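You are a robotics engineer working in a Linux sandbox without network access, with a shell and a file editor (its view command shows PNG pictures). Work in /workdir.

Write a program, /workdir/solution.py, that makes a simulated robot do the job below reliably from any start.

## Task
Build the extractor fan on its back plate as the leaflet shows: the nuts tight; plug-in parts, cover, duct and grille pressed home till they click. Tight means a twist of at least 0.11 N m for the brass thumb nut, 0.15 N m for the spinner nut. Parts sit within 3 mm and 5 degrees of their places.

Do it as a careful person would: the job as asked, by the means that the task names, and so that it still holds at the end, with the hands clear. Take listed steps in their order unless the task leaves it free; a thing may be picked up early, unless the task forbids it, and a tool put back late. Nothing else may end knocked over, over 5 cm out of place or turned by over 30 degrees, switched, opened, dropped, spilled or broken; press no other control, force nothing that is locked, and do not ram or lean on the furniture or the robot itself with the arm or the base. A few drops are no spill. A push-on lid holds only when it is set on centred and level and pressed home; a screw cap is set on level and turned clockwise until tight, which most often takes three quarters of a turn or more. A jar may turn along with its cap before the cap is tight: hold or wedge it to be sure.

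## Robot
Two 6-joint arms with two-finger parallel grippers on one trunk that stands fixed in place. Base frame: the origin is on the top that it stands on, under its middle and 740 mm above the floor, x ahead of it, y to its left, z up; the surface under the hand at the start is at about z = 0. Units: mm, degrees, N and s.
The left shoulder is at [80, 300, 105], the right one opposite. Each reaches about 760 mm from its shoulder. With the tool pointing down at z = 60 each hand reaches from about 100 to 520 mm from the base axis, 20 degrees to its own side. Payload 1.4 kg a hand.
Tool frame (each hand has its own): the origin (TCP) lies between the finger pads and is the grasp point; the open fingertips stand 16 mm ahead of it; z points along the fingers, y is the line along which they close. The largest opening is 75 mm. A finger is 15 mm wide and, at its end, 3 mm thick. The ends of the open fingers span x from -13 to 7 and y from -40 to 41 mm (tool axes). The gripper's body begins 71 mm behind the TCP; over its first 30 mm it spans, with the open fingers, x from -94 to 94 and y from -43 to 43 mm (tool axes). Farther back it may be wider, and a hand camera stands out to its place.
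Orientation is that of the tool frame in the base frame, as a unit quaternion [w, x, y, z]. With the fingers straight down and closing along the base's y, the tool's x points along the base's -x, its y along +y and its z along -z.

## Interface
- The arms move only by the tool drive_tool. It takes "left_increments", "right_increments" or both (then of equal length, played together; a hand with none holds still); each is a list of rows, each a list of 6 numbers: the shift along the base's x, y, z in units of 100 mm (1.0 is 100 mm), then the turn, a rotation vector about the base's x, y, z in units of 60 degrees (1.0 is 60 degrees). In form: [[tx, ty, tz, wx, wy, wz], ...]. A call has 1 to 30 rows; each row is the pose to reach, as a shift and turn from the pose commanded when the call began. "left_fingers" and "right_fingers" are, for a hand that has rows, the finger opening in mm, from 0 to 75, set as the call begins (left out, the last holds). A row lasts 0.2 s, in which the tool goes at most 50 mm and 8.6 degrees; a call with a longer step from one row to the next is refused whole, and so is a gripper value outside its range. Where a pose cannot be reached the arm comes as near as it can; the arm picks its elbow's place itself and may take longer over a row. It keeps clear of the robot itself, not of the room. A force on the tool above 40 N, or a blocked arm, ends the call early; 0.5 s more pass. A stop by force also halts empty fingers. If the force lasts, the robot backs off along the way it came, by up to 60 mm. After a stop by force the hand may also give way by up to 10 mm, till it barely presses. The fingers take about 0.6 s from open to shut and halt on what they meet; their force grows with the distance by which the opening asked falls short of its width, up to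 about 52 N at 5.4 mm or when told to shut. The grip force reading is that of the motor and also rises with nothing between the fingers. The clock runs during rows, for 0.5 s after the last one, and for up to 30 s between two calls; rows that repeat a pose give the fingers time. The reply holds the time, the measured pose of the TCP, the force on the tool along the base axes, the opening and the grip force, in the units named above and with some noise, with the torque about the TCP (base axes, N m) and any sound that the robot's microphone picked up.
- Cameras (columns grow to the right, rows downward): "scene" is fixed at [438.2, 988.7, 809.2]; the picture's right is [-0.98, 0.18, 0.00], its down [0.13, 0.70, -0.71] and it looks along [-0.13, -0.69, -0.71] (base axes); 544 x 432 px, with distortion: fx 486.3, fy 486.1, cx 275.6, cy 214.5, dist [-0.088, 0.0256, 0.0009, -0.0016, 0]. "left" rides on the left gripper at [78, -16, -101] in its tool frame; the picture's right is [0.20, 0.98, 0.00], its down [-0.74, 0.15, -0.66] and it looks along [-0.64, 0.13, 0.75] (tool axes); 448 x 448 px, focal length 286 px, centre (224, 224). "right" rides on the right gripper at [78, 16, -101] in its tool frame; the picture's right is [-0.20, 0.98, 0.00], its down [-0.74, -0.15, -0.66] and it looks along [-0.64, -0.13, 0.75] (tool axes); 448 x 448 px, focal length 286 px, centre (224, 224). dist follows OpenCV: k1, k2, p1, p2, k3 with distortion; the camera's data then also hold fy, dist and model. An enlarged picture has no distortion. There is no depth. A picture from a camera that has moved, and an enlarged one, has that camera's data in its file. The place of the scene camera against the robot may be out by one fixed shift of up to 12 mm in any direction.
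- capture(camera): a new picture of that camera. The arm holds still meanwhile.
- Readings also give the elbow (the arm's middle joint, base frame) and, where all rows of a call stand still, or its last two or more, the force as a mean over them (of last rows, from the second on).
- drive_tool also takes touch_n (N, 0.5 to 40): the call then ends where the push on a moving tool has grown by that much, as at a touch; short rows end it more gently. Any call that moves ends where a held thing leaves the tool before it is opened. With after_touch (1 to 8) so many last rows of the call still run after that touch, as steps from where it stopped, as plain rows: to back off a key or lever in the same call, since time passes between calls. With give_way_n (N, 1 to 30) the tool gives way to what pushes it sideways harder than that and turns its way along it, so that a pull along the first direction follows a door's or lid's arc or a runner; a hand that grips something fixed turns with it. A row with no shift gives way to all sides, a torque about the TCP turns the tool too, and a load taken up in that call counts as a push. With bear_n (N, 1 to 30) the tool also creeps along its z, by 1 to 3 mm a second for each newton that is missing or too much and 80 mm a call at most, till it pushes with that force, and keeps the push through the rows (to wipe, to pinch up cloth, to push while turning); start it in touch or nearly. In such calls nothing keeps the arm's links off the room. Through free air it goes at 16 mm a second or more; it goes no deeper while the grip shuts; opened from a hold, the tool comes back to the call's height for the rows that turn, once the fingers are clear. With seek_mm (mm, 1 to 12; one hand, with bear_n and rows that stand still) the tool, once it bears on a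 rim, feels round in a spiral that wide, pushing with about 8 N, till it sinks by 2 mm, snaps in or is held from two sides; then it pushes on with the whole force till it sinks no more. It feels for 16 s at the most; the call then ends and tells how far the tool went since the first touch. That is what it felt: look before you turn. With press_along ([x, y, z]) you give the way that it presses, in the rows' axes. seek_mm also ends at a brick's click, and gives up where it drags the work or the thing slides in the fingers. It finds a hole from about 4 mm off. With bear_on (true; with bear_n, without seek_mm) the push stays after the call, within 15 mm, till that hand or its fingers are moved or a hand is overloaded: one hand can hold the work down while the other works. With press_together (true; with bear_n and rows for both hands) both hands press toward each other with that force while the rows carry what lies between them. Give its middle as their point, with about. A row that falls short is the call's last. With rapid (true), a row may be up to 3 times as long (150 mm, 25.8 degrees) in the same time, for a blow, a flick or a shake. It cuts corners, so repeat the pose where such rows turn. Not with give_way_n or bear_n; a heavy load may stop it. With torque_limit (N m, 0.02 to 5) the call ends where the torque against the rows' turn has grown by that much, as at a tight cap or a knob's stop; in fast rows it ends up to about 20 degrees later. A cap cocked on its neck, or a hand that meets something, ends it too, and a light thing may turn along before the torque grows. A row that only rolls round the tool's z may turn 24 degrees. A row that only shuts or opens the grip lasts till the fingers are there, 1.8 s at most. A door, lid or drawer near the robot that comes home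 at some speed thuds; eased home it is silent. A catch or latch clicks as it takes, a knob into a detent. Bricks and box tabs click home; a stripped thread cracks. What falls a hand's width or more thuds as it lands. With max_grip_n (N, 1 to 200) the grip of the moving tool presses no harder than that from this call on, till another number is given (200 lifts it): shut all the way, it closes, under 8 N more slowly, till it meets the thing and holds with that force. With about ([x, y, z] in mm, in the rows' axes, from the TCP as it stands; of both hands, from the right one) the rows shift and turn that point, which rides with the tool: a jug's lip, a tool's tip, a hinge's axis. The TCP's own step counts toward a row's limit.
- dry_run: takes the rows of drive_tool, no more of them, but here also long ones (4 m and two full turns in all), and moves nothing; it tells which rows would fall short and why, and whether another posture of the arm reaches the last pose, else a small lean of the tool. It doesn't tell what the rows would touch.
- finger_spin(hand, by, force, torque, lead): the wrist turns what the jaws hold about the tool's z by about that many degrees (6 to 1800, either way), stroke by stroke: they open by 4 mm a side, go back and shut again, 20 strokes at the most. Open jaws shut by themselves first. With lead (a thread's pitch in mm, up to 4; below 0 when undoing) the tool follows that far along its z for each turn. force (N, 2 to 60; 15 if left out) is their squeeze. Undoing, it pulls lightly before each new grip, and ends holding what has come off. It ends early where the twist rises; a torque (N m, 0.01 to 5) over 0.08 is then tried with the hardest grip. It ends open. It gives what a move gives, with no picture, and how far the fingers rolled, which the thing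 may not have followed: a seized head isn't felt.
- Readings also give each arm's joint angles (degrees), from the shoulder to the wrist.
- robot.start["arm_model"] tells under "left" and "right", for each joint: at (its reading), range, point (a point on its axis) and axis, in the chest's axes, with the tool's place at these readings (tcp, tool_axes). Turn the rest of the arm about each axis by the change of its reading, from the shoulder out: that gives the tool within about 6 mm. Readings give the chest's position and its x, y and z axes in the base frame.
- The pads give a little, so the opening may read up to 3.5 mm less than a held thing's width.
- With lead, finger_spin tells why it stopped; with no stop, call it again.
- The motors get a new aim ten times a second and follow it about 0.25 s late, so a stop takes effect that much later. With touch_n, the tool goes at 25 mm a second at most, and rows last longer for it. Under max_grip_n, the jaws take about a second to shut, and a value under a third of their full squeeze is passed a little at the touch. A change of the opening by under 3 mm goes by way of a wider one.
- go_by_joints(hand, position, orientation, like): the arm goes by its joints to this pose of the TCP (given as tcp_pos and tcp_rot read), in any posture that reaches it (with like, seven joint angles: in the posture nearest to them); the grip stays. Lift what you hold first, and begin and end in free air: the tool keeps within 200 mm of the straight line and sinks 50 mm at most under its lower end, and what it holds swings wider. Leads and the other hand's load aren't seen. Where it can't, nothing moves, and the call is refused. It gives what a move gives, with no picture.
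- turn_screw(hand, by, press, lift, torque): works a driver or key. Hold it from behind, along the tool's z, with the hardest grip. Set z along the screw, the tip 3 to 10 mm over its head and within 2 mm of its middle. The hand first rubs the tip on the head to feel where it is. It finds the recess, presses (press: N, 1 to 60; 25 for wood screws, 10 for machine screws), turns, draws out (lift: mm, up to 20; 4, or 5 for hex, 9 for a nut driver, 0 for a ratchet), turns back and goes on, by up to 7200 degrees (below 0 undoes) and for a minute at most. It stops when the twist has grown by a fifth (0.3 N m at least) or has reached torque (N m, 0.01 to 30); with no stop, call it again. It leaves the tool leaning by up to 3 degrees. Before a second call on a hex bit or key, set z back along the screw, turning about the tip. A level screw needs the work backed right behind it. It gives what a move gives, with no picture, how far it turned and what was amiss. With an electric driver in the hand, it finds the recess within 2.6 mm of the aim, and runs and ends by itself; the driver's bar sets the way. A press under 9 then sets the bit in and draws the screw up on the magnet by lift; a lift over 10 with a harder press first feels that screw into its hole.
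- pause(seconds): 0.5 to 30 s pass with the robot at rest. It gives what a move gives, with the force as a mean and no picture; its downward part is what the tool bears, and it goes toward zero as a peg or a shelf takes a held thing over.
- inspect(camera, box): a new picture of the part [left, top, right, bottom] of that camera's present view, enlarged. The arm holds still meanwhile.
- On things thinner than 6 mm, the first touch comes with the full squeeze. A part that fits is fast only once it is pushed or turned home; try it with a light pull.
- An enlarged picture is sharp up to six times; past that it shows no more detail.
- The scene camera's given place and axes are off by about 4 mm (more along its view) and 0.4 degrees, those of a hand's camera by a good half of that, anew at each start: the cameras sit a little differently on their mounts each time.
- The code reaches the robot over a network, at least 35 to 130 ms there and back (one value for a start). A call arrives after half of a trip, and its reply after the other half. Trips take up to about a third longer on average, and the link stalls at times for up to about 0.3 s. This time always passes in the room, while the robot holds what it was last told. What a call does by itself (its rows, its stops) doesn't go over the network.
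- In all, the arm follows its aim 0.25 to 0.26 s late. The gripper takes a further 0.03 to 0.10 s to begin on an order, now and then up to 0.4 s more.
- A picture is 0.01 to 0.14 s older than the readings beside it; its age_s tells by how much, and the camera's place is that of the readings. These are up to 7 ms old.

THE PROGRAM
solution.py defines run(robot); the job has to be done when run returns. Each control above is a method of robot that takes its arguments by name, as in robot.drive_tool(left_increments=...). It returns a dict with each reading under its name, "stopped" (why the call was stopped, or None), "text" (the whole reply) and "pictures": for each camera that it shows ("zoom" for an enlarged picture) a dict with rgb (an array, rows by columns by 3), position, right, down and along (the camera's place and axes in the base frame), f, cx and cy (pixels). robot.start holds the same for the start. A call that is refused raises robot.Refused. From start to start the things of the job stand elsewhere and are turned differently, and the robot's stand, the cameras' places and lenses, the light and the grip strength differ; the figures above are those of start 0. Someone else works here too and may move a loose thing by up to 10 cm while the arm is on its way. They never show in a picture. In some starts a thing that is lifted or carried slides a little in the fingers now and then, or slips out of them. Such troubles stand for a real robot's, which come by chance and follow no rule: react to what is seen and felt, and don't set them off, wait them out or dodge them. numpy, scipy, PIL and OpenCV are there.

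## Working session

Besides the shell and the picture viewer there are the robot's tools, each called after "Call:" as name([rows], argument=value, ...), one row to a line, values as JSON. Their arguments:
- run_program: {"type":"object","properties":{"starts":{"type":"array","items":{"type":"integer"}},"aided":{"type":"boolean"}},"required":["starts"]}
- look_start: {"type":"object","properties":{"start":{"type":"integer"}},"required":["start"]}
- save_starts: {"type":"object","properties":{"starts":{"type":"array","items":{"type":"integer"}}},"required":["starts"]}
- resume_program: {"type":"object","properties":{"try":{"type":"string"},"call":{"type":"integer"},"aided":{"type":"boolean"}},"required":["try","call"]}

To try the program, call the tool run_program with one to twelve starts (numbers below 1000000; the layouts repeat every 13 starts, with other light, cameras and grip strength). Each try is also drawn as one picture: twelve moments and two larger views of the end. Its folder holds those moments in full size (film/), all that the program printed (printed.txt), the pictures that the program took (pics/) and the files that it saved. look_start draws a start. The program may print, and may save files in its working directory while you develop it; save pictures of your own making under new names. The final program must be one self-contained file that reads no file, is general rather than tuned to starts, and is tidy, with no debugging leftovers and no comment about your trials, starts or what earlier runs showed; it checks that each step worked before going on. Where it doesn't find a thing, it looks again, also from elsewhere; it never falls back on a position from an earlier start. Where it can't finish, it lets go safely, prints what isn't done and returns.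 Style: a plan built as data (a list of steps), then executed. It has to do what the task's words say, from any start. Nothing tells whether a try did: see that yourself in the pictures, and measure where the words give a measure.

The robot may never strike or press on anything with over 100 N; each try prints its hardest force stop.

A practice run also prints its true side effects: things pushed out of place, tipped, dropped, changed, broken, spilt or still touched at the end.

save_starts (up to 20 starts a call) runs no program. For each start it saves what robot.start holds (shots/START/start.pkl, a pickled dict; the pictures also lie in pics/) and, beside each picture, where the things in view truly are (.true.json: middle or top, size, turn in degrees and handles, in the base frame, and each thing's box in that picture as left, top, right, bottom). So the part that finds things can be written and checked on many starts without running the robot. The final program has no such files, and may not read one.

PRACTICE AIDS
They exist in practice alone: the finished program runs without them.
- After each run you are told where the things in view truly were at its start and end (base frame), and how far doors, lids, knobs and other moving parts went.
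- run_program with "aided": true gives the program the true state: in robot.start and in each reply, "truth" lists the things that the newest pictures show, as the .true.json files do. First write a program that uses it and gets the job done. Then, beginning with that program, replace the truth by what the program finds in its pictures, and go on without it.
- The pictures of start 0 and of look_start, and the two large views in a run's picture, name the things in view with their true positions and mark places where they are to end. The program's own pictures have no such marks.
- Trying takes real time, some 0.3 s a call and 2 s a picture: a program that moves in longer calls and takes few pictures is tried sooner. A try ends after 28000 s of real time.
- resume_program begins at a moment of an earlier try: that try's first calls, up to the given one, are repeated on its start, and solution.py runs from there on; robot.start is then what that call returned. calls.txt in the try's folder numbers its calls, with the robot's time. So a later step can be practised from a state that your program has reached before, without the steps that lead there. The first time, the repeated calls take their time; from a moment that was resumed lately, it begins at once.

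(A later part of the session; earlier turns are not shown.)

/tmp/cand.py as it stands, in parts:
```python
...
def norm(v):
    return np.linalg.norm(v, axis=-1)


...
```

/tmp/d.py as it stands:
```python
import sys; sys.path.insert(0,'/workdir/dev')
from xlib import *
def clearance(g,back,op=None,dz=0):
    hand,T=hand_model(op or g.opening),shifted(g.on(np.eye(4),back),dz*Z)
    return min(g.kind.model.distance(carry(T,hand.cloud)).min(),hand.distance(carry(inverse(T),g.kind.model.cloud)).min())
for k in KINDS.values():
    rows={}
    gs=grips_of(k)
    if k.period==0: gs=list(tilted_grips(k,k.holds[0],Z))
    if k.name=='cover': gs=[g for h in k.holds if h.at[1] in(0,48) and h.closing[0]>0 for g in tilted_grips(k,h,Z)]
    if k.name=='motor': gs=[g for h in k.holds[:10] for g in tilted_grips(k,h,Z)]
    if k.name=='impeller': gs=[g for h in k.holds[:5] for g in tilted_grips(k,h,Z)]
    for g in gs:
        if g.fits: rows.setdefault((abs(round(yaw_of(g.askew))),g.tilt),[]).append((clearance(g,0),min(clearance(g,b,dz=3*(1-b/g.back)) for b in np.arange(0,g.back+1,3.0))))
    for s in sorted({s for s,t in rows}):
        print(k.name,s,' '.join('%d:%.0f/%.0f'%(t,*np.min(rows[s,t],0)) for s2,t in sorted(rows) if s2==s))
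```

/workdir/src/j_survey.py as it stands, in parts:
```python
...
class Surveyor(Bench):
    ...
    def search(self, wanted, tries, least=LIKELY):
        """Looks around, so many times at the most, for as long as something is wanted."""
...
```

```bash
cd /workdir; cp backup/solution_057.py solution.py; for d in runs/058_*; do echo == $d; sed -n '/STEP/,$p' $d/log.txt | grep -v "look \|sight" | cut -c1-190; done
```

```text
== runs/058_start10
  142 STEP 13 duct
  145 EXP before [([684.0, 253.0, 46.0], 136.0, 0)]
  145   pick left duct [683. 253.] tilt -47 skew 0
  151    loose duct m 0.71 113 moved [1.2 0.  0.  0.  0.  0. ] rise -1.0 up [0. 0. 1.] d001
  159     trim 5 pulses, off [-0.1 -0.2  2.5  0.2 -0.1  0.2] droop [0.  0.  0.6 0.  0.  0. ]
  166    WATCH m 0.34 best 0.34 moved [0. 0. 0. 0. 0. 0.] d002
  176 TROUBLE Trouble('the fingers have no good hold on the duct') ['install', 'pick']
  176 PRINT Trying again: the fingers have no good hold on the duct.
  176 STEP 13 duct
  182     notice pic 17 + duct(669,251|0.66) - duct(684,253|0.21)
  182 EXP before [([669.0, 248.0, 46.0], 128.0, 0)]
  182   pick left duct [669. 251.] tilt -53 skew 0
  190    loose duct m 0.87 83 moved [ 0.8 -1.2  0.   0.   0.   0. ] rise -0.8 up [0. 0. 1.] d003
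  198     trim 4 pulses, off [ 0.1  0.2  2.4 -0.5 -0.4 -0.6]
  204    held w 4.2 m 0.75 off [ 2.1 -1.9 -6.9 -0.7  2.  -0.7] d004
  204 EXP held [([615.0, 267.0, 81.0], 139.0, 0)]
  204   put_down left duct
  210     trim 1 pulses, off [ 3.1  0.8  7.3 -0.2 -0.9  0. ]
  218    put at [672. 252.] up [0. 0. 1.] [([664.0, 253.0, 46.0], 136.0, 0)]
  222 EXP before [([664.0, 253.0, 46.0], 136.0, 0)]
  222   pick left duct [672. 252.] tilt -62 skew 0
  227    loose duct m 1.00 37 moved [0.6 1.5 0.  0.  0.  0. ] rise -0.5 up [0. 0. 1.] d005
  236     trim 5 pulses, off [ 0.1  0.4  1.1  0.1 -0.2  0. ] droop [0. 0. 0. 0. 0. 0.]
  243    WATCH m 0.00 best 0.40 moved [-0.3  0.1 -0.1  0.  -0.6  0. ] d006
  243    held w 4.0 m 0.40 off [-1.8  2.5 -4.2 -0.3  0.5  1.2] d007
  243 EXP held [([596.0, 277.0, 84.0], 141.0, 1)]
  243   put_down left duct
  250     trim 1 pulses, off [ 0.4  1.   5.9  0.4 -0.4 -0.1]
  258    put at [719. 250.] up [0. 0. 1.] [([707.0, 250.0, 46.0], 140.0, 0)]
  262   pick left duct [719. 250.] tilt -50 skew 0
  267    loose duct m 0.81 111 moved [-10.9   0.5   0.    0.    0.    0. ] rise -1.0 up [0. 0. 1.] d008
  276     trim 6 pulses, off [-0.5  0.1  1.3  0.1 -0.1  0.2]
  282    WATCH m 0.50 best 0.50 moved [0. 0. 0. 0. 0. 0.] d009
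  282    held w 3.2 m 0.50 off [1.3 0.2 0.7 0.1 0.3 0.2] d010
  288   put_down left duct
  297    WATCH m 0.00 best 0.18 moved [0. 0. 0. 0. 0. 0.] d011
  305     trim 4 pulses, off [-6.9 -6.1 13.6 -1.5  2.8 -1.8] droop [0.8 0.  0.4 0.4 2.  0. ]
  313    put at [ 95. -86.] up [0. 0. 1.] [([88.0, -64.0, 67.0], 24.0, 23)]
  313   pick left duct [ 95. -86.] tilt -24 skew 0
  316    loose duct m 0.07 106 moved [-1.6 -5.3  0.   0.   0.   0. ] rise 11.3 up [0. 0. 1.] d012
  316     notice pic 34 + - duct(95,-86|0.29)
  316 TROUBLE Trouble('the duct is not where it was') ['install', 'fetch', 'pick', 'reach_for']
  316 PRINT Trying again: the duct is not where it was.
  316 STEP 13 duct
  352     notice pic 40 + duct(823,732|0.07) -
  352    loose duct m 0.01 192 moved [-35.6   3.7  62.5  89.1 -14.2  13. ] rise 0.3 up [0. 1. 0.] d013
  381     notice pic 46 + duct(80,-81|0.13) -
  381    loose duct m 0.21 145 moved [ 45.7  32.3  62.5  72.3 -58.7 -44.7] rise 2.4 up [0. 1. 0.] d014
  481     notice pic 64 + duct(824,737|0.07) -
  481    loose duct m 0.12 90 moved [ 2.1 -1.3  0.   0.   0.   0. ] rise 0.4 up [0. 0. 1.] d015
  504     notice pic 69 + duct(534,-531|0.07) -
  510     notice pic 70 + grommet(376,240|0.63) duct(76,-111|0.12)up[0. 1. 0.] -
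  510    loose duct m 0.24 146 moved [-38.   32.5   0.    0.    0.  -44.2] rise -0.8 up [0. 1. 0.] d016
  517     notice pic 72 + - grommet(376,240|0.12)
  523   pick right cover [ 239. -233.] tilt 0 skew 0
  529    loose cover m 0.99 130 moved [ 1.2 -0.9  0.   0.   0.   0. ] rise 0.7 up [0. 0. 1.] d017
  534     trim 1 pulses, off [ 1.   0.7  3.   0.4 -1.3 -0.2]
  541    held w 43.4 m 0.98 off [-0.3 -0.1  0.3  0.4  0.3 -0.1] d018
  544   put_down right cover
  550    WATCH m 0.07 best 0.73 moved [ 4.4  0.2 -1.6 -0.2  7.9 -0.2] d019
  558     trim 4 pulses, off [ 4.8 11.1 46.3  4.9 -1.   1.6] droop [0.6 0.  0.  0.  0.  0.3]
  566    put at [105. -70.] up [0. 0. 1.] []
  601     notice pic 83 + duct(234,610|0.09)up[0. 1. 0.] -
  621    loose cover m 0.49 53 moved [-10.4   6.5   0.    0.    0.  -33.3] rise -0.1 up [0. 0. 1.] d020
  627     notice pic 89 + duct(81,-103|0.08)up[0. 1. 0.] - cover(105,-70|0.27)
  627    loose duct m 0.28 63 moved [  -2.    82.3    0.     0.     0.  -111. ] rise -1.8 up [0. 1. 0.] d021
  633     notice pic 91 + cover(136,38|0.18) -
  633    loose cover m 0.36 146 moved [0.2 0.1 0.  0.  0.  0. ] rise -0.1 up [0. 0. 1.] d022
  649     notice pic 95 + cover(120,-57|0.07) -
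  649    loose cover m 0.31 177 moved [ 3.  -3.8  0.   0.   0.   5.6] rise -2.0 up [0. 0. 1.] d023
  666     notice pic 99 + cover(224,590|0.11) -
  666    loose cover m 0.23 174 moved [ 0.5 -0.7  0.   0.   0.   1. ] rise -0.3 up [0. 0. 1.] d024
  673     notice pic 101 + cover(614,-398|0.12) -
  673    loose cover m 0.21 195 moved [-2.  -3.6  0.   0.   0.   2.1] rise -2.4 up [0. 0. 1.] d025
  688     notice pic 104 + duct(48,-74|0.10)up[0. 1. 0.] -
  688    loose duct m 0.48 98 moved [  5.3  46.2   0.    0.    0.  -75.6] rise 0.6 up [0. 1. 0.] d026
  716     notice pic 110 + cover(594,-418|0.12) -
  716    loose cover m 0.25 177 moved [-1.2 -0.5  0.   0.   0.   1.3] rise -1.1 up [0. 0. 1.] d027
  726     notice pic 113 + cover(167,-90|0.09) -
  739     notice pic 115 + cover(70,474|0.06) -
  753     notice pic 118 + duct(96,-5|0.12)up[0. 1. 0.] -
  753    loose duct m 0.32 148 moved [   5.5  -90.8    0.     0.     0.  -170.1] rise -0.9 up [0. 1. 0.] d028
  760     notice pic 120 + cover(402,756|0.11) cover(73,462|0.06) -
  760    loose cover m 0.40 174 moved [-7.4  2.   0.   0.   0.  37.8] rise 0.8 up [0. 0. 1.] d029
  760 TROUBLE Stuck('no duct is to be seen') ['install', 'fetch', 'uncover']
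  760 PRINT Stopped: no duct is to be seen. Not done: duct.
  778 END cpu 166 205 calls 121 pics 237 MB
== runs/058_start12
  157 STEP 13 duct
  157 EXP before [([718.0, 274.0, 46.0], -150.0, 0)]
  157   pick left duct [718. 275.] tilt -47 skew 0
  166    loose duct m 0.78 118 moved [-1.  -0.3  0.   0.   0.   0. ] rise -1.3 up [0. 0. 1.] d001
  183     trim 13 pulses, off [-0.2 -0.2  1.1  0.3 -0.4  0.4] droop [ 0.   0.  -0.1  0.   0.   0. ]
  190    WATCH m 0.37 best 0.37 moved [0. 0. 0. 0. 0. 0.] d002
  190    held w 3.6 m 0.37 off [ 2.1  0.1 -0.4  0.4  0.8  0.3] d003
  190 EXP held [([672.0, 260.0, 79.0], -161.0, 0)]
  190   put_down left duct
  197     trim 1 pulses, off [ 0.9 -0.4  3.9 -0.2 -0.1  0. ] droop [0.  0.  0.4 0.  0.  0. ]
  205    put at [716. 273.] up [0. 0. 1.] [([709.0, 271.0, 46.0], -161.0, 0)]
  209 EXP before [([709.0, 271.0, 46.0], -161.0, 0)]
  209   pick left duct [716. 273.] tilt -53 skew 0
  213    loose duct m 0.77 105 moved [-8.3 -0.5  0.   0.   0.   0. ] rise -2.5 up [0. 0. 1.] d004
  218     trim 1 pulses, off [ 0.4  0.3  2.  -0.2 -0.1  0.1]
  225    held w 3.7 m 0.66 off [ 2.  -0.9 -0.5  0.   0.6 -0.3] d005
  225 EXP held [([653.0, 256.0, 78.0], -170.0, 0)]
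  225   put_down left duct
  227     notice pic 23 + cover(826,680|0.32) -
  232     trim 1 pulses, off [ 0.  -1.4  3.7 -0.4 -0.1  0.3]
  240    put at [708. 272.] up [0. 0. 1.] [([700.0, 270.0, 46.0], -170.0, 0)]
  244 EXP before [([700.0, 270.0, 46.0], -170.0, 0)]
  244   pick left duct [708. 272.] tilt -62 skew 0
  248    loose duct m 0.32 37 moved [ -0.2 -11.3   0.    0.    0.    0. ] rise 0.9 up [0. 0. 1.] d006
  248     notice pic 25 + - duct(708,272|0.21)
  248 TROUBLE Trouble('the duct is not where it was') ['install', 'pick', 'reach_for']
  248 PRINT Trying again: the duct is not where it was.
  248 STEP 13 duct
  254     notice pic 26 + duct(765,194|0.47) -
  271   pick left duct [766. 195.] tilt -56 skew 0
  275    loose duct m 0.96 54 moved [-1.5  0.8  0.   0.   0.   0. ] rise -2.7 up [0. 0. 1.] d007
  287     trim 7 pulses, off [ 3.5  0.3 16.9  0.4 -2.2  1.2] droop [ 0.   0.  -0.1 -0.4  0.   0. ]
  295    WATCH m 0.38 best 0.42 moved [0. 0. 0. 0. 0. 0.] d008
  295    held w 1.9 m 0.38 off [18.9  0.4  0.   1.1  2.5  0.7] d009
  301   put_down left duct
  314    WATCH m 0.00 best 0.16 moved [0. 0. 0. 0. 0. 0.] d010
  321     trim 3 pulses, off [ 4.   4.5  6.8  2.2 -1.7 -1.9] droop [ 0.   0.   0.  -0.5  0.   0. ]
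  330    put at [261. 342.] up [0. 0. 1.] [([266.0, 342.0, 46.0], 170.0, 0)]
  330   pick left duct [261. 342.] tilt -15 skew 0
  343    loose duct m 0.92 192 moved [ 3.  -0.3  0.   0.   0.   0. ] rise -0.1 up [0. 0. 1.] d011
  352     trim 5 pulses, off [ 0.3 -0.1  2.8  0.3 -1.   0. ]
  358    held w 3.2 m 0.84 off [ 0.9  1.  -3.7 -1.4 -0.4 -0.2] d012
  367    WATCH m 0.52 best 0.51 moved [0. 0. 0. 0. 0. 0.] d014
  370    WATCH m 0.44 best 0.47 moved [0. 0. 0. 0. 0. 0.] d016
  382     trim 11 pulses, off [ 0.7 -0.3  4.1 -0.1 -0.7  0.1]
  382    WATCH m 0.52 best 0.54 moved [0. 0. 0. 0. 0. 0.] d018
  382     trim 0 pulses, off [ 0.8 -0.5  4.6 -0.1 -0.7  0. ]
  386    push to 0 4 N -> rel [ 0.5 -1.6 -1.3] F [2.4, -2.0, 8.8] catches 0 w 3.2
  387       reply left w 3.2 [376.5 129.2  95.5] F [4.1, -2.6, 12.4] | None | ['heard: snap']
  387    push to 0 8 N -> rel [ 1.1 -3.2 -2.8] F [4.1, -2.6, 12.4] catches 1 w 3.2
  394 PRINT Fitted: duct
  400 END cpu 50 142 calls 44 pics 231 MB
== runs/058_start7
  162 STEP 13 duct
  162 EXP before [([665.0, 217.0, 46.0], 163.0, 0)]
  162   pick left duct [666. 218.] tilt -47 skew 0
  171    loose duct m 0.81 113 moved [ 0.1 -0.7  0.   0.   0.   0. ] rise 0.4 up [0. 0. 1.] d001
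  178     trim 3 pulses, off [ 0.2 -0.2  1.2  0.  -0.3 -0.1] droop [0. 0. 0. 0. 0. 0.]
  184    WATCH m 0.17 best 0.17 moved [0. 0. 0. 0. 0. 0.] d002
  195 TROUBLE Trouble('the fingers have no good hold on the duct') ['install', 'pick']
  195 PRINT Trying again: the fingers have no good hold on the duct.
  195 STEP 13 duct
  201 EXP before [([657.0, 216.0, 46.0], 153.0, 0)]
  201   pick left duct [657. 216.] tilt -53 skew 0
  209    loose duct m 0.92 76 moved [-0.5 -0.8  0.   0.   0.   0. ] rise 0.1 up [0. 0. 1.] d003
  216     trim 3 pulses, off [ 0.4  0.   2.9 -0.5 -0.1 -0.5]
  227    held w 3.3 m 0.70 off [ 3.6  0.3 -0.9 -0.8  0.6  0.3] d004
  227 EXP held [([604.0, 231.0, 84.0], 161.0, 1)]
  227   put_down left duct
  233     trim 1 pulses, off [-1.3  0.7  5.5  0.1 -0.2  0. ]
  242    put at [655. 215.] up [0. 0. 1.] [([648.0, 217.0, 46.0], 162.0, 0)]
  246 EXP before [([648.0, 217.0, 46.0], 162.0, 0)]
  246   pick left duct [655. 215.] tilt -62 skew 0
  250    loose duct m 0.27 37 moved [ -5.4 -10.3   0.    0.    0.    0. ] rise -1.5 up [0. 0. 1.] d005
  250     notice pic 24 + - duct(655,215|0.21)
  250 TROUBLE Trouble('the duct is not where it was') ['install', 'pick', 'reach_for']
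  250 PRINT Trying again: the duct is not where it was.
  250 STEP 13 duct
  256     notice pic 25 + duct(579,188|0.82) -
  256   pick left duct [579. 188.] tilt -24 skew 0
  261    loose duct m 0.90 152 moved [0.8 0.9 0.  0.  0.  0. ] rise 0.1 up [0. 0. 1.] d006
  271     trim 5 pulses, off [ 0.3  0.   2.7 -0.4 -0.1  0.3] droop [ 0.   0.  -0.3 -0.3  0.   0. ]
  278    held w 3.1 m 0.95 off [ 2.4 -1.  -3.   1.7 -0.8  0.3] d007
  281    WATCH m 0.59 best 0.58 moved [0. 0. 0. 0. 0. 0.] d008
  285    WATCH m 0.57 best 0.57 moved [0. 0. 0. 0. 0. 0.] d010
  287    WATCH m 0.49 best 0.53 moved [0. 0. 0. 0. 0. 0.] d012
  303     trim 14 pulses, off [ 0.6 -0.2  5.1 -0.2 -0.6 -0.1]
  303    WATCH m 0.50 best 0.50 moved [0. 0. 0. 0. 0. 0.] d014
  305     trim 1 pulses, off [ 0.8 -0.2  4.9  0.  -0.6  0.1]
  308       reply left w 3.1 [428.1 160.5 100.5] F [4.9, -3.0, 9.9] | None | ['heard: snap']
  308    push to 0 4 N -> rel [-0.9  3.5 -1.6] F [4.9, -3.0, 9.9] catches 1 w 3.1
  315 PRINT Fitted: duct
  320 END cpu 42 105 calls 36 pics 228 MB
== runs/058_start9
  138 STEP 13 duct
  138 EXP before [([712.0, 193.0, 46.0], -47.0, 0)]
  138   pick left duct [715. 195.] tilt -50 skew 0
  145    loose duct m 0.82 119 moved [-1.1  0.7  0.   0.   0.   0. ] rise -0.7 up [0. 0. 1.] d001
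  155     trim 7 pulses, off [-0.3 -0.1  1.6  0.  -0.2  0.2] droop [ 0.   0.4 -1.  -0.4  0.   0. ]
  161    held w 3.7 m 0.65 off [ 2.1 -0.6 -0.6  0.3  1.  -0.4] d002
  161 EXP held [([666.0, 181.0, 80.0], -57.0, 1)]
  161   put_down left duct
  168     trim 1 pulses, off [ 0.2 -1.2  6.7 -0.3 -0.3  0. ]
  175    put at [713. 195.] up [0. 0. 1.] [([703.0, 191.0, 46.0], -57.0, 0)]
  179 EXP before [([703.0, 191.0, 46.0], -57.0, 0)]
  179   pick left duct [713. 195.] tilt -53 skew 0
  184    loose duct m 0.87 75 moved [-4.  -1.8  0.   0.   0.   0. ] rise -1.3 up [0. 0. 1.] d003
  191     trim 4 pulses, off [-0.3  0.4  1.4 -0.2 -0.2  0.1] droop [-0.3  0.  -1.1  0.   0.   0. ]
  198    held w 3.7 m 0.73 off [ 3.3 -1.2 -0.7  0.1  1.  -0.4] d004
  198 EXP held [([659.0, 183.0, 89.0], -61.0, 1)]
  198   put_down left duct
  205     trim 1 pulses, off [-1.3 -0.5  2.2 -0.1  0.3 -0.1] droop [ 0.   0.  -0.4  0.   0.   0. ]
  212    put at [709. 191.] up [0. 0. 1.] [([699.0, 190.0, 46.0], -61.0, 0)]
  216 EXP before [([699.0, 190.0, 46.0], -61.0, 0)]
  216   pick left duct [709. 191.] tilt -62 skew 0
  221    loose duct m 0.99 38 moved [0.9 1.1 0.  0.  0.  0. ] rise -0.7 up [0. 0. 1.] d005
  230     trim 5 pulses, off [-0.1  0.   1.9  0.2  0.   0.2]
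  236    WATCH m 0.00 best 0.00 moved [0. 0. 0. 0. 0. 0.] d006
  248 TROUBLE Trouble('the fingers have no good hold on the duct') ['install', 'pick']
  248 PRINT Trying again: the fingers have no good hold on the duct.
  248 STEP 13 duct
  261   pick left duct [699. 192.] tilt -47 skew 0
  265    loose duct m 0.75 135 moved [ 0.2 -1.4  0.   0.   0.   0. ] rise -0.6 up [0. 0. 1.] d007
  274     trim 6 pulses, off [-0.1  0.1  1.3 -0.6 -0.1 -0.4] droop [ 0.   0.  -1.3  0.   0.   0. ]
  280    held w 3.6 m 0.82 off [ 1.5 -1.6 -2.5 -0.5  0.6 -0.5] d008
  286   put_down left duct
  294       reply left w 3.6 [203.1 230.9 135.1] F [4.1, -4.2, 1.6] | None | ['the left upper arm leant on something, up to 7 N']
  297       reply left w 3.6 [221.8 263.2  89.9] F [-2.1, -0.3, 0.1] | None | ['the left upper arm leant on something, up to 5 N']
  305     trim 8 pulses, off [ 2.2 -1.4  5.5 -1.3 -2.1  2.9] droop [ 0.  -0.2  0.   0.  -0.4  0. ]
  313    put at [200. 321.] up [0. 0. 1.] [([192.0, 315.0, 46.0], 6.0, 0)]
  313   pick left duct [200. 321.] tilt -24 skew 0
  317    loose duct m 0.55 158 moved [-6.1 -2.6  0.   0.   0.   0. ] rise -0.1 up [0. 0. 1.] d009
  323     trim 2 pulses, off [0.  0.4 1.1 0.3 0.2 0.1]
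  329    held w 3.4 m 0.94 off [ 2.3  1.5 -4.2 -1.5 -0.6  0.8] d010
  338    WATCH m 0.51 best 0.61 moved [0. 0. 0. 0. 0. 0.] d012
  341    WATCH m 0.65 best 0.65 moved [0. 0. 0. 0. 0. 0.] d014
  353     trim 12 pulses, off [ 0.5 -0.4  3.4 -0.4 -0.3  0. ] droop [-0.1  0.   0.   0.   0.   0. ]
  353    WATCH m 0.60 best 0.60 moved [0. 0. 0. 0. 0. 0.] d016
  355     trim 1 pulses, off [ 0.4 -0.4  3.5 -0.3 -0.4  0.1] droop [-0.1  0.   0.   0.   0.   0. ]
  358       reply left w 3.4 [371.8  72.   99.1] F [3.4, -2.1, 9.3] | None | ['heard: snap']
  358    push to 0 4 N -> rel [-2.1 -0.3 -1.2] F [3.4, -2.1, 9.3] catches 1 w 3.4
  364 PRINT Fitted: duct
  372 END cpu 40 148 calls 43 pics 229 MB
```

```bash
cd /workdir; cat > /tmp/m.py <<'E'
import glob,re,numpy as np
def r(x,y,z=10): return min(np.linalg.norm([x-80,y-s*300,z-105]) for s in(1,-1))
out=[]
for f in sorted(glob.glob('runs/*/log.txt')):
    L=open(f).read().split('\n')
    if any('DROPPED' in l for l in L): continue
    last=None
    for i,l in enumerate(L):
        m=re.search(r'pick (left|right) ([a-z ]+) \[\s*(-?\d+)\.\s+(-?\d+)\.\]',l)
        if m:
            cur=(m[2],int(m[3]),int(m[4]))
            if last and last[1] and last[0][0]==cur[0]:
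                a=last[0]; d=np.hypot(a[1]-cur[1],a[2]-cur[2])
                if 18<d<115: out.append((round(r(*a[1:])),round(r(*cur[1:])),round(d),a,cur[1:],f[5:-8]))
            last=[cur,False]
        elif last and 'TROUBLE' in l and ('not where' in l or 'another grip' in l or 'no good hold' in l or 'do not get' in l): last[1]=True
        elif 'held w' in l: last=None
print(len(out))
for o in sorted(out,reverse=True)[:24]: print(*o)
print(sorted(o[2] for o in out)); print(sorted(o[1] for o in out))
E
python /tmp/m.py; cat dev/d.py | head -30; cat src/g_room.py; grep -n "MAST =" -A4 src/c_models.py
```

```text
8
636 700 96 ('duct', 708, 272) (766, 195) 058_start12
589 520 81 ('duct', 655, 215) (579, 188) 058_start7
338 310 75 ('damp sensor', 232, -14) (157, -15) 044_start45
302 302 81 ('grille', 327, 445) (358, 370) 051_start67
290 307 18 ('duct', 220, -64) (224, -46) 044_start49
271 318 80 ('thumb nut', 202, 78) (163, 8) 034_start9
205 237 51 ('grommet', 103, 120) (68, 83) 044_start42
187 142 59 ('grommet', 233, 250) (174, 251) 051_start68
[18, 51, 59, 75, 80, 81, 81, 96]
[142, 237, 302, 307, 310, 318, 520, 700]
"""python dev/d.py RUN n1 n2 ... [-w]: draws dumps (close view only unless -w) to /tmp/d.png"""
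from xlib import *
import glob,re
def files(run): return sorted([f for f in glob.glob(run+'/pics/*.png') if not os.path.basename(f).startswith('000_')],key=lambda f:int(os.path.basename(f).split('_')[0]))
def model(k): return {'plate':PLATE,'leaflet':LEAFLET}.get(k) or MODELS[k]
def load(run,n):
    d=pickle.load(open(f'{run}/d/{int(n):03d}.pkl','rb')); F=files(run); d['views']=[pic(F[k-1]) for k in d['pics']]
    d['bodies']=[Body(model(k),T) for k,T in d['targets']]; d['hand']=Body(hand_model(round(d['opening'])),d['tool'],True); return d
def gamma(v,g=.6):
    v.rgb=(255*(v.rgb/255.)**g).astype(np.uint8); return v
def look_of(b,run,n,opening=10):
    f=files(run)[n-1]; v=pic(f); arm=b.left if 'left' in f else b.right
    nominal=np.eye(4); s=arm.chain.side
    nominal[:3,3]=(78,-16*s,-101); A=np.array([[.2*s,.98,0],[-.74,.15*s,-.66],[-.64,.13*s,.75]]).T; nominal[:3,:3]=Rotation.from_matrix(A).as_matrix()
    q=arm.ideal.solve(v.read@inverse(nominal),-9)
    return replace(b.outlook(arm,q,opening),view=v)
if __name__=='__main__':
    a=sys.argv[1:]; wide='-w' in a; raw='-r' in a; a=[x for x in a if x[0]!='-']; ims=[]; run=None
    for n in a:
        if not n.isdigit(): run='/workdir/runs/'+n; continue
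        d=load(run,n)
        for v in d['views'] if wide else d['views'][-1:]:
            im=lib.overlay(S,gamma(v),d['cam'],[] if raw else d['bodies'],[d['hand']],1); im=cv2.resize(im,(448,448)); cv2.putText(im,n,(5,20),0,.7,(255,255,0),2); ims.append(im)
    lib.sheet(ims,'/tmp/d.png',min(len(ims),4 if len(ims)>6 else 3))


# ---------------------------------------------------------------------------------------------- free space

TRAVEL_HEIGHT, TRAVEL_MARGIN = 105.0, 25.0
ARM_GUARD = 45.0  # The robot will not bring its arms nearer to each other than this.


def arm_balls(chain, q):
    """Balls (x, y, z, radius) that cover the arm behind the hand: the camera and wrist first, the upper arm last."""
    (shoulder, elbow, joint, middle), T = chain.skeleton(q)
    aside = -16 * chain.side
    hand = carry(T, [(84, aside, -108), (50, aside, -118), (18, aside, -122), (-44, 0, -120)])
    wrist_motor = middle + 72 * unit(np.cross(middle - joint, np.cross(elbow - shoulder, joint - elbow)))
    links = [a + (b - a) * share for a, b in ((joint, elbow), (elbow, shoulder)) for share in (0, 0.2, 0.4, 0.6, 0.8)]
    return np.c_[np.vstack([hand, wrist_motor, middle, links]),
                 [22, 16, 16, 48, 42, 42, 42, 36, 36, 36, 42, 50, 42, 38, 38, 42]]


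def distance_to(bodies, points, radii=0.0, limit=40.0):
    """The least distance, up to limit, between some balls and some bodies."""
    radii = np.broadcast_to(radii, len(points))
    low, high = points.min(0) - radii.max(), points.max(0) + radii.max()
    for body in bodies:
        model, middle = body.model, body.middle
        if norm(middle - np.clip(middle, low, high)) < model.reach + limit:
            own = (points - body.T[:3, 3]) @ body.T[:3, :3]
            to_box = norm(own - np.clip(own, model.low, model.high))
            near = to_box - radii < limit
            if near.any():
                apart = model.distance(own[near])
                limit = min(limit,
                            (np.where(to_box[near] > 0, np.maximum(apart, to_box[near]), apart) - radii[near]).min())
    return limit


@dataclass
class Space:
    """What one arm must keep clear of, with its fingers at some opening and a load (a body in the tool's frame)."""
    arm: Arm
    bodies: list
    other_arm: np.ndarray
    opening: float
    load: Body = None
    floor: float = 4.0

    def points(self, T):
        cloud = hand_model(round(self.opening)).cloud
        return carry(T, cloud if self.load is None else np.vstack([cloud, carry(self.load.T, self.load.model.cloud)]))

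    def measure(self, q):
        """The clearance from all things, the height of the hand's or the load's lowest point, and the tool's place."""
        T, balls = self.arm.chain.tool(q), arm_balls(self.arm.chain, q)
        points = self.points(T)
        behind_fingers = np.flatnonzero(hand_model(round(self.opening)).cloud[:, 2] < -40)
        clear = min(distance_to(self.bodies, points), distance_to(self.bodies, balls[:11, :3], balls[:11, 3]),
                    min((balls[:11, 2] - balls[:11, 3]).min(), points[behind_fingers, 2].min()) - self.floor)
        coarse = np.c_[points[::12], np.full(len(points[::12]), 8.0)]
        upper_arm = balls[12:] - (0, 0, 0, 5)
        for one, other in ((np.vstack([coarse, balls]), self.other_arm), (np.vstack([coarse, balls[:4]]), upper_arm)):
            clear = min(clear, (norm(one[:, None, :3] - other[:, :3]) - one[:, 3:] - other[:, 3]).min())
        return clear, points[:, 2].min(), T[:3, 3]

    def free(self, q, margin=TRAVEL_MARGIN, height=TRAVEL_MARGIN):
        if q is None:
            return False
        clear, low, _ = self.measure(q)
        return clear >= margin and low >= height

    def raised(self, q, height, reach=np.inf):
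        """Joint angles that lift everything held to the height, drawn in to reach, with as little tilt as will do."""
        T = self.arm.chain.tool(q)
        out = (T[:3, 3] - T[:3, :3] @ WRIST_TO_TCP - self.arm.chain.base) * (1, 1, 0)
        T = shifted(T, -unit(out) * max(0, norm(out) - reach))
        for tilt in range(0, 61, 6):
            tilted = pose(T[:3, 3], turn(np.cross(unit(out), Z) * tilt) @ T[:3, :3])
            lifted = self.arm.chain.solve(shifted(tilted, Z * max(0, height - self.points(tilted)[:, 2].min())))
            if lifted is not None:
                return lifted
        return q

    def detours(self, start, goal):
        """Corners through which a path may run, the plainest first."""
        def drawn_back(q):
            further = self.arm.chain.solve(self.arm.chain.tool(q) @ pose(-45 * Z))
            return [q] if further is None else [q, further]

        yield []
        for height, reach in ((120, np.inf), (160, np.inf), (130, 330), (220, np.inf), (190, 270), (300, 330)):
            for leave, come in product(drawn_back(start), drawn_back(goal)):
                first, last = self.raised(leave, height, reach), self.raised(come, height, reach)
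                for middle in ([], [np.r_[first[:4], last[4:]]], [np.r_[last[:4], first[4:]]]):
                    yield [leave, first, *middle, last, come]
                yield [leave, self.raised(leave, 120), first, last, self.raised(come, 120), come]

    def route(self, start, goal):
        """A path of joint angles that runs high and clear of everything, with less margin if need be; or None."""
        ends, known = [self.measure(q) for q in (start, goal)], {}

        def leeway(q):
            """The share of the wanted clearance that a posture has; less is wanted near the two ends."""
            key = q.round(2).tobytes()
            if key not in known:
                clear, low, at = self.measure(q)
                wanted = min(TRAVEL_MARGIN, *(c - 3 + 0.12 * norm(at - p) for c, _, p in ends))
                high = min(TRAVEL_HEIGHT, *(h - 12 + 0.6 * norm((at - p)[:2]) for _, h, p in ends))
                known[key] = (low >= high) * (1.0 if clear >= wanted else clear / max(wanted, 3))
            return known[key]

        for share in (1.0, 0.7, 0.45):
            for via in self.detours(start, goal):
                corners = [start, *via, goal]
                path = [q for a, b in zip(corners, corners[1:]) if a is not b
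                        for q in np.linspace(a, b, int(abs(b - a).max() / 3) + 2)[1:]]
                if all(leeway(q) >= share for q in path[::4] + path):
                    return path or [goal]
        return None
81:MAST = Model([Round(48, 0, 40, GREY), Round(36, 40, 110, BLACK),
82-              Hull([(x + dx, dy, z) for x, z in ((0, 100), (-110, 480))
83-                    for dx in (-26, 26) for dy in (-26, 26)], BLACK)])
84-ARM_FOOT = Model([block((-37, 37), (-101, 101), (0, 6), BLACK), Round(39, 6, 70, BLACK), Round(50, 70, 140, BLACK)])
85-
```

```bash
cd /workdir/dev; timeout 200 python d.py 058_start7 2 4 058_start9 5 6 058_start10 2 11 12 058_start12 3 7 9 10 16
```

```text
(no output)
```

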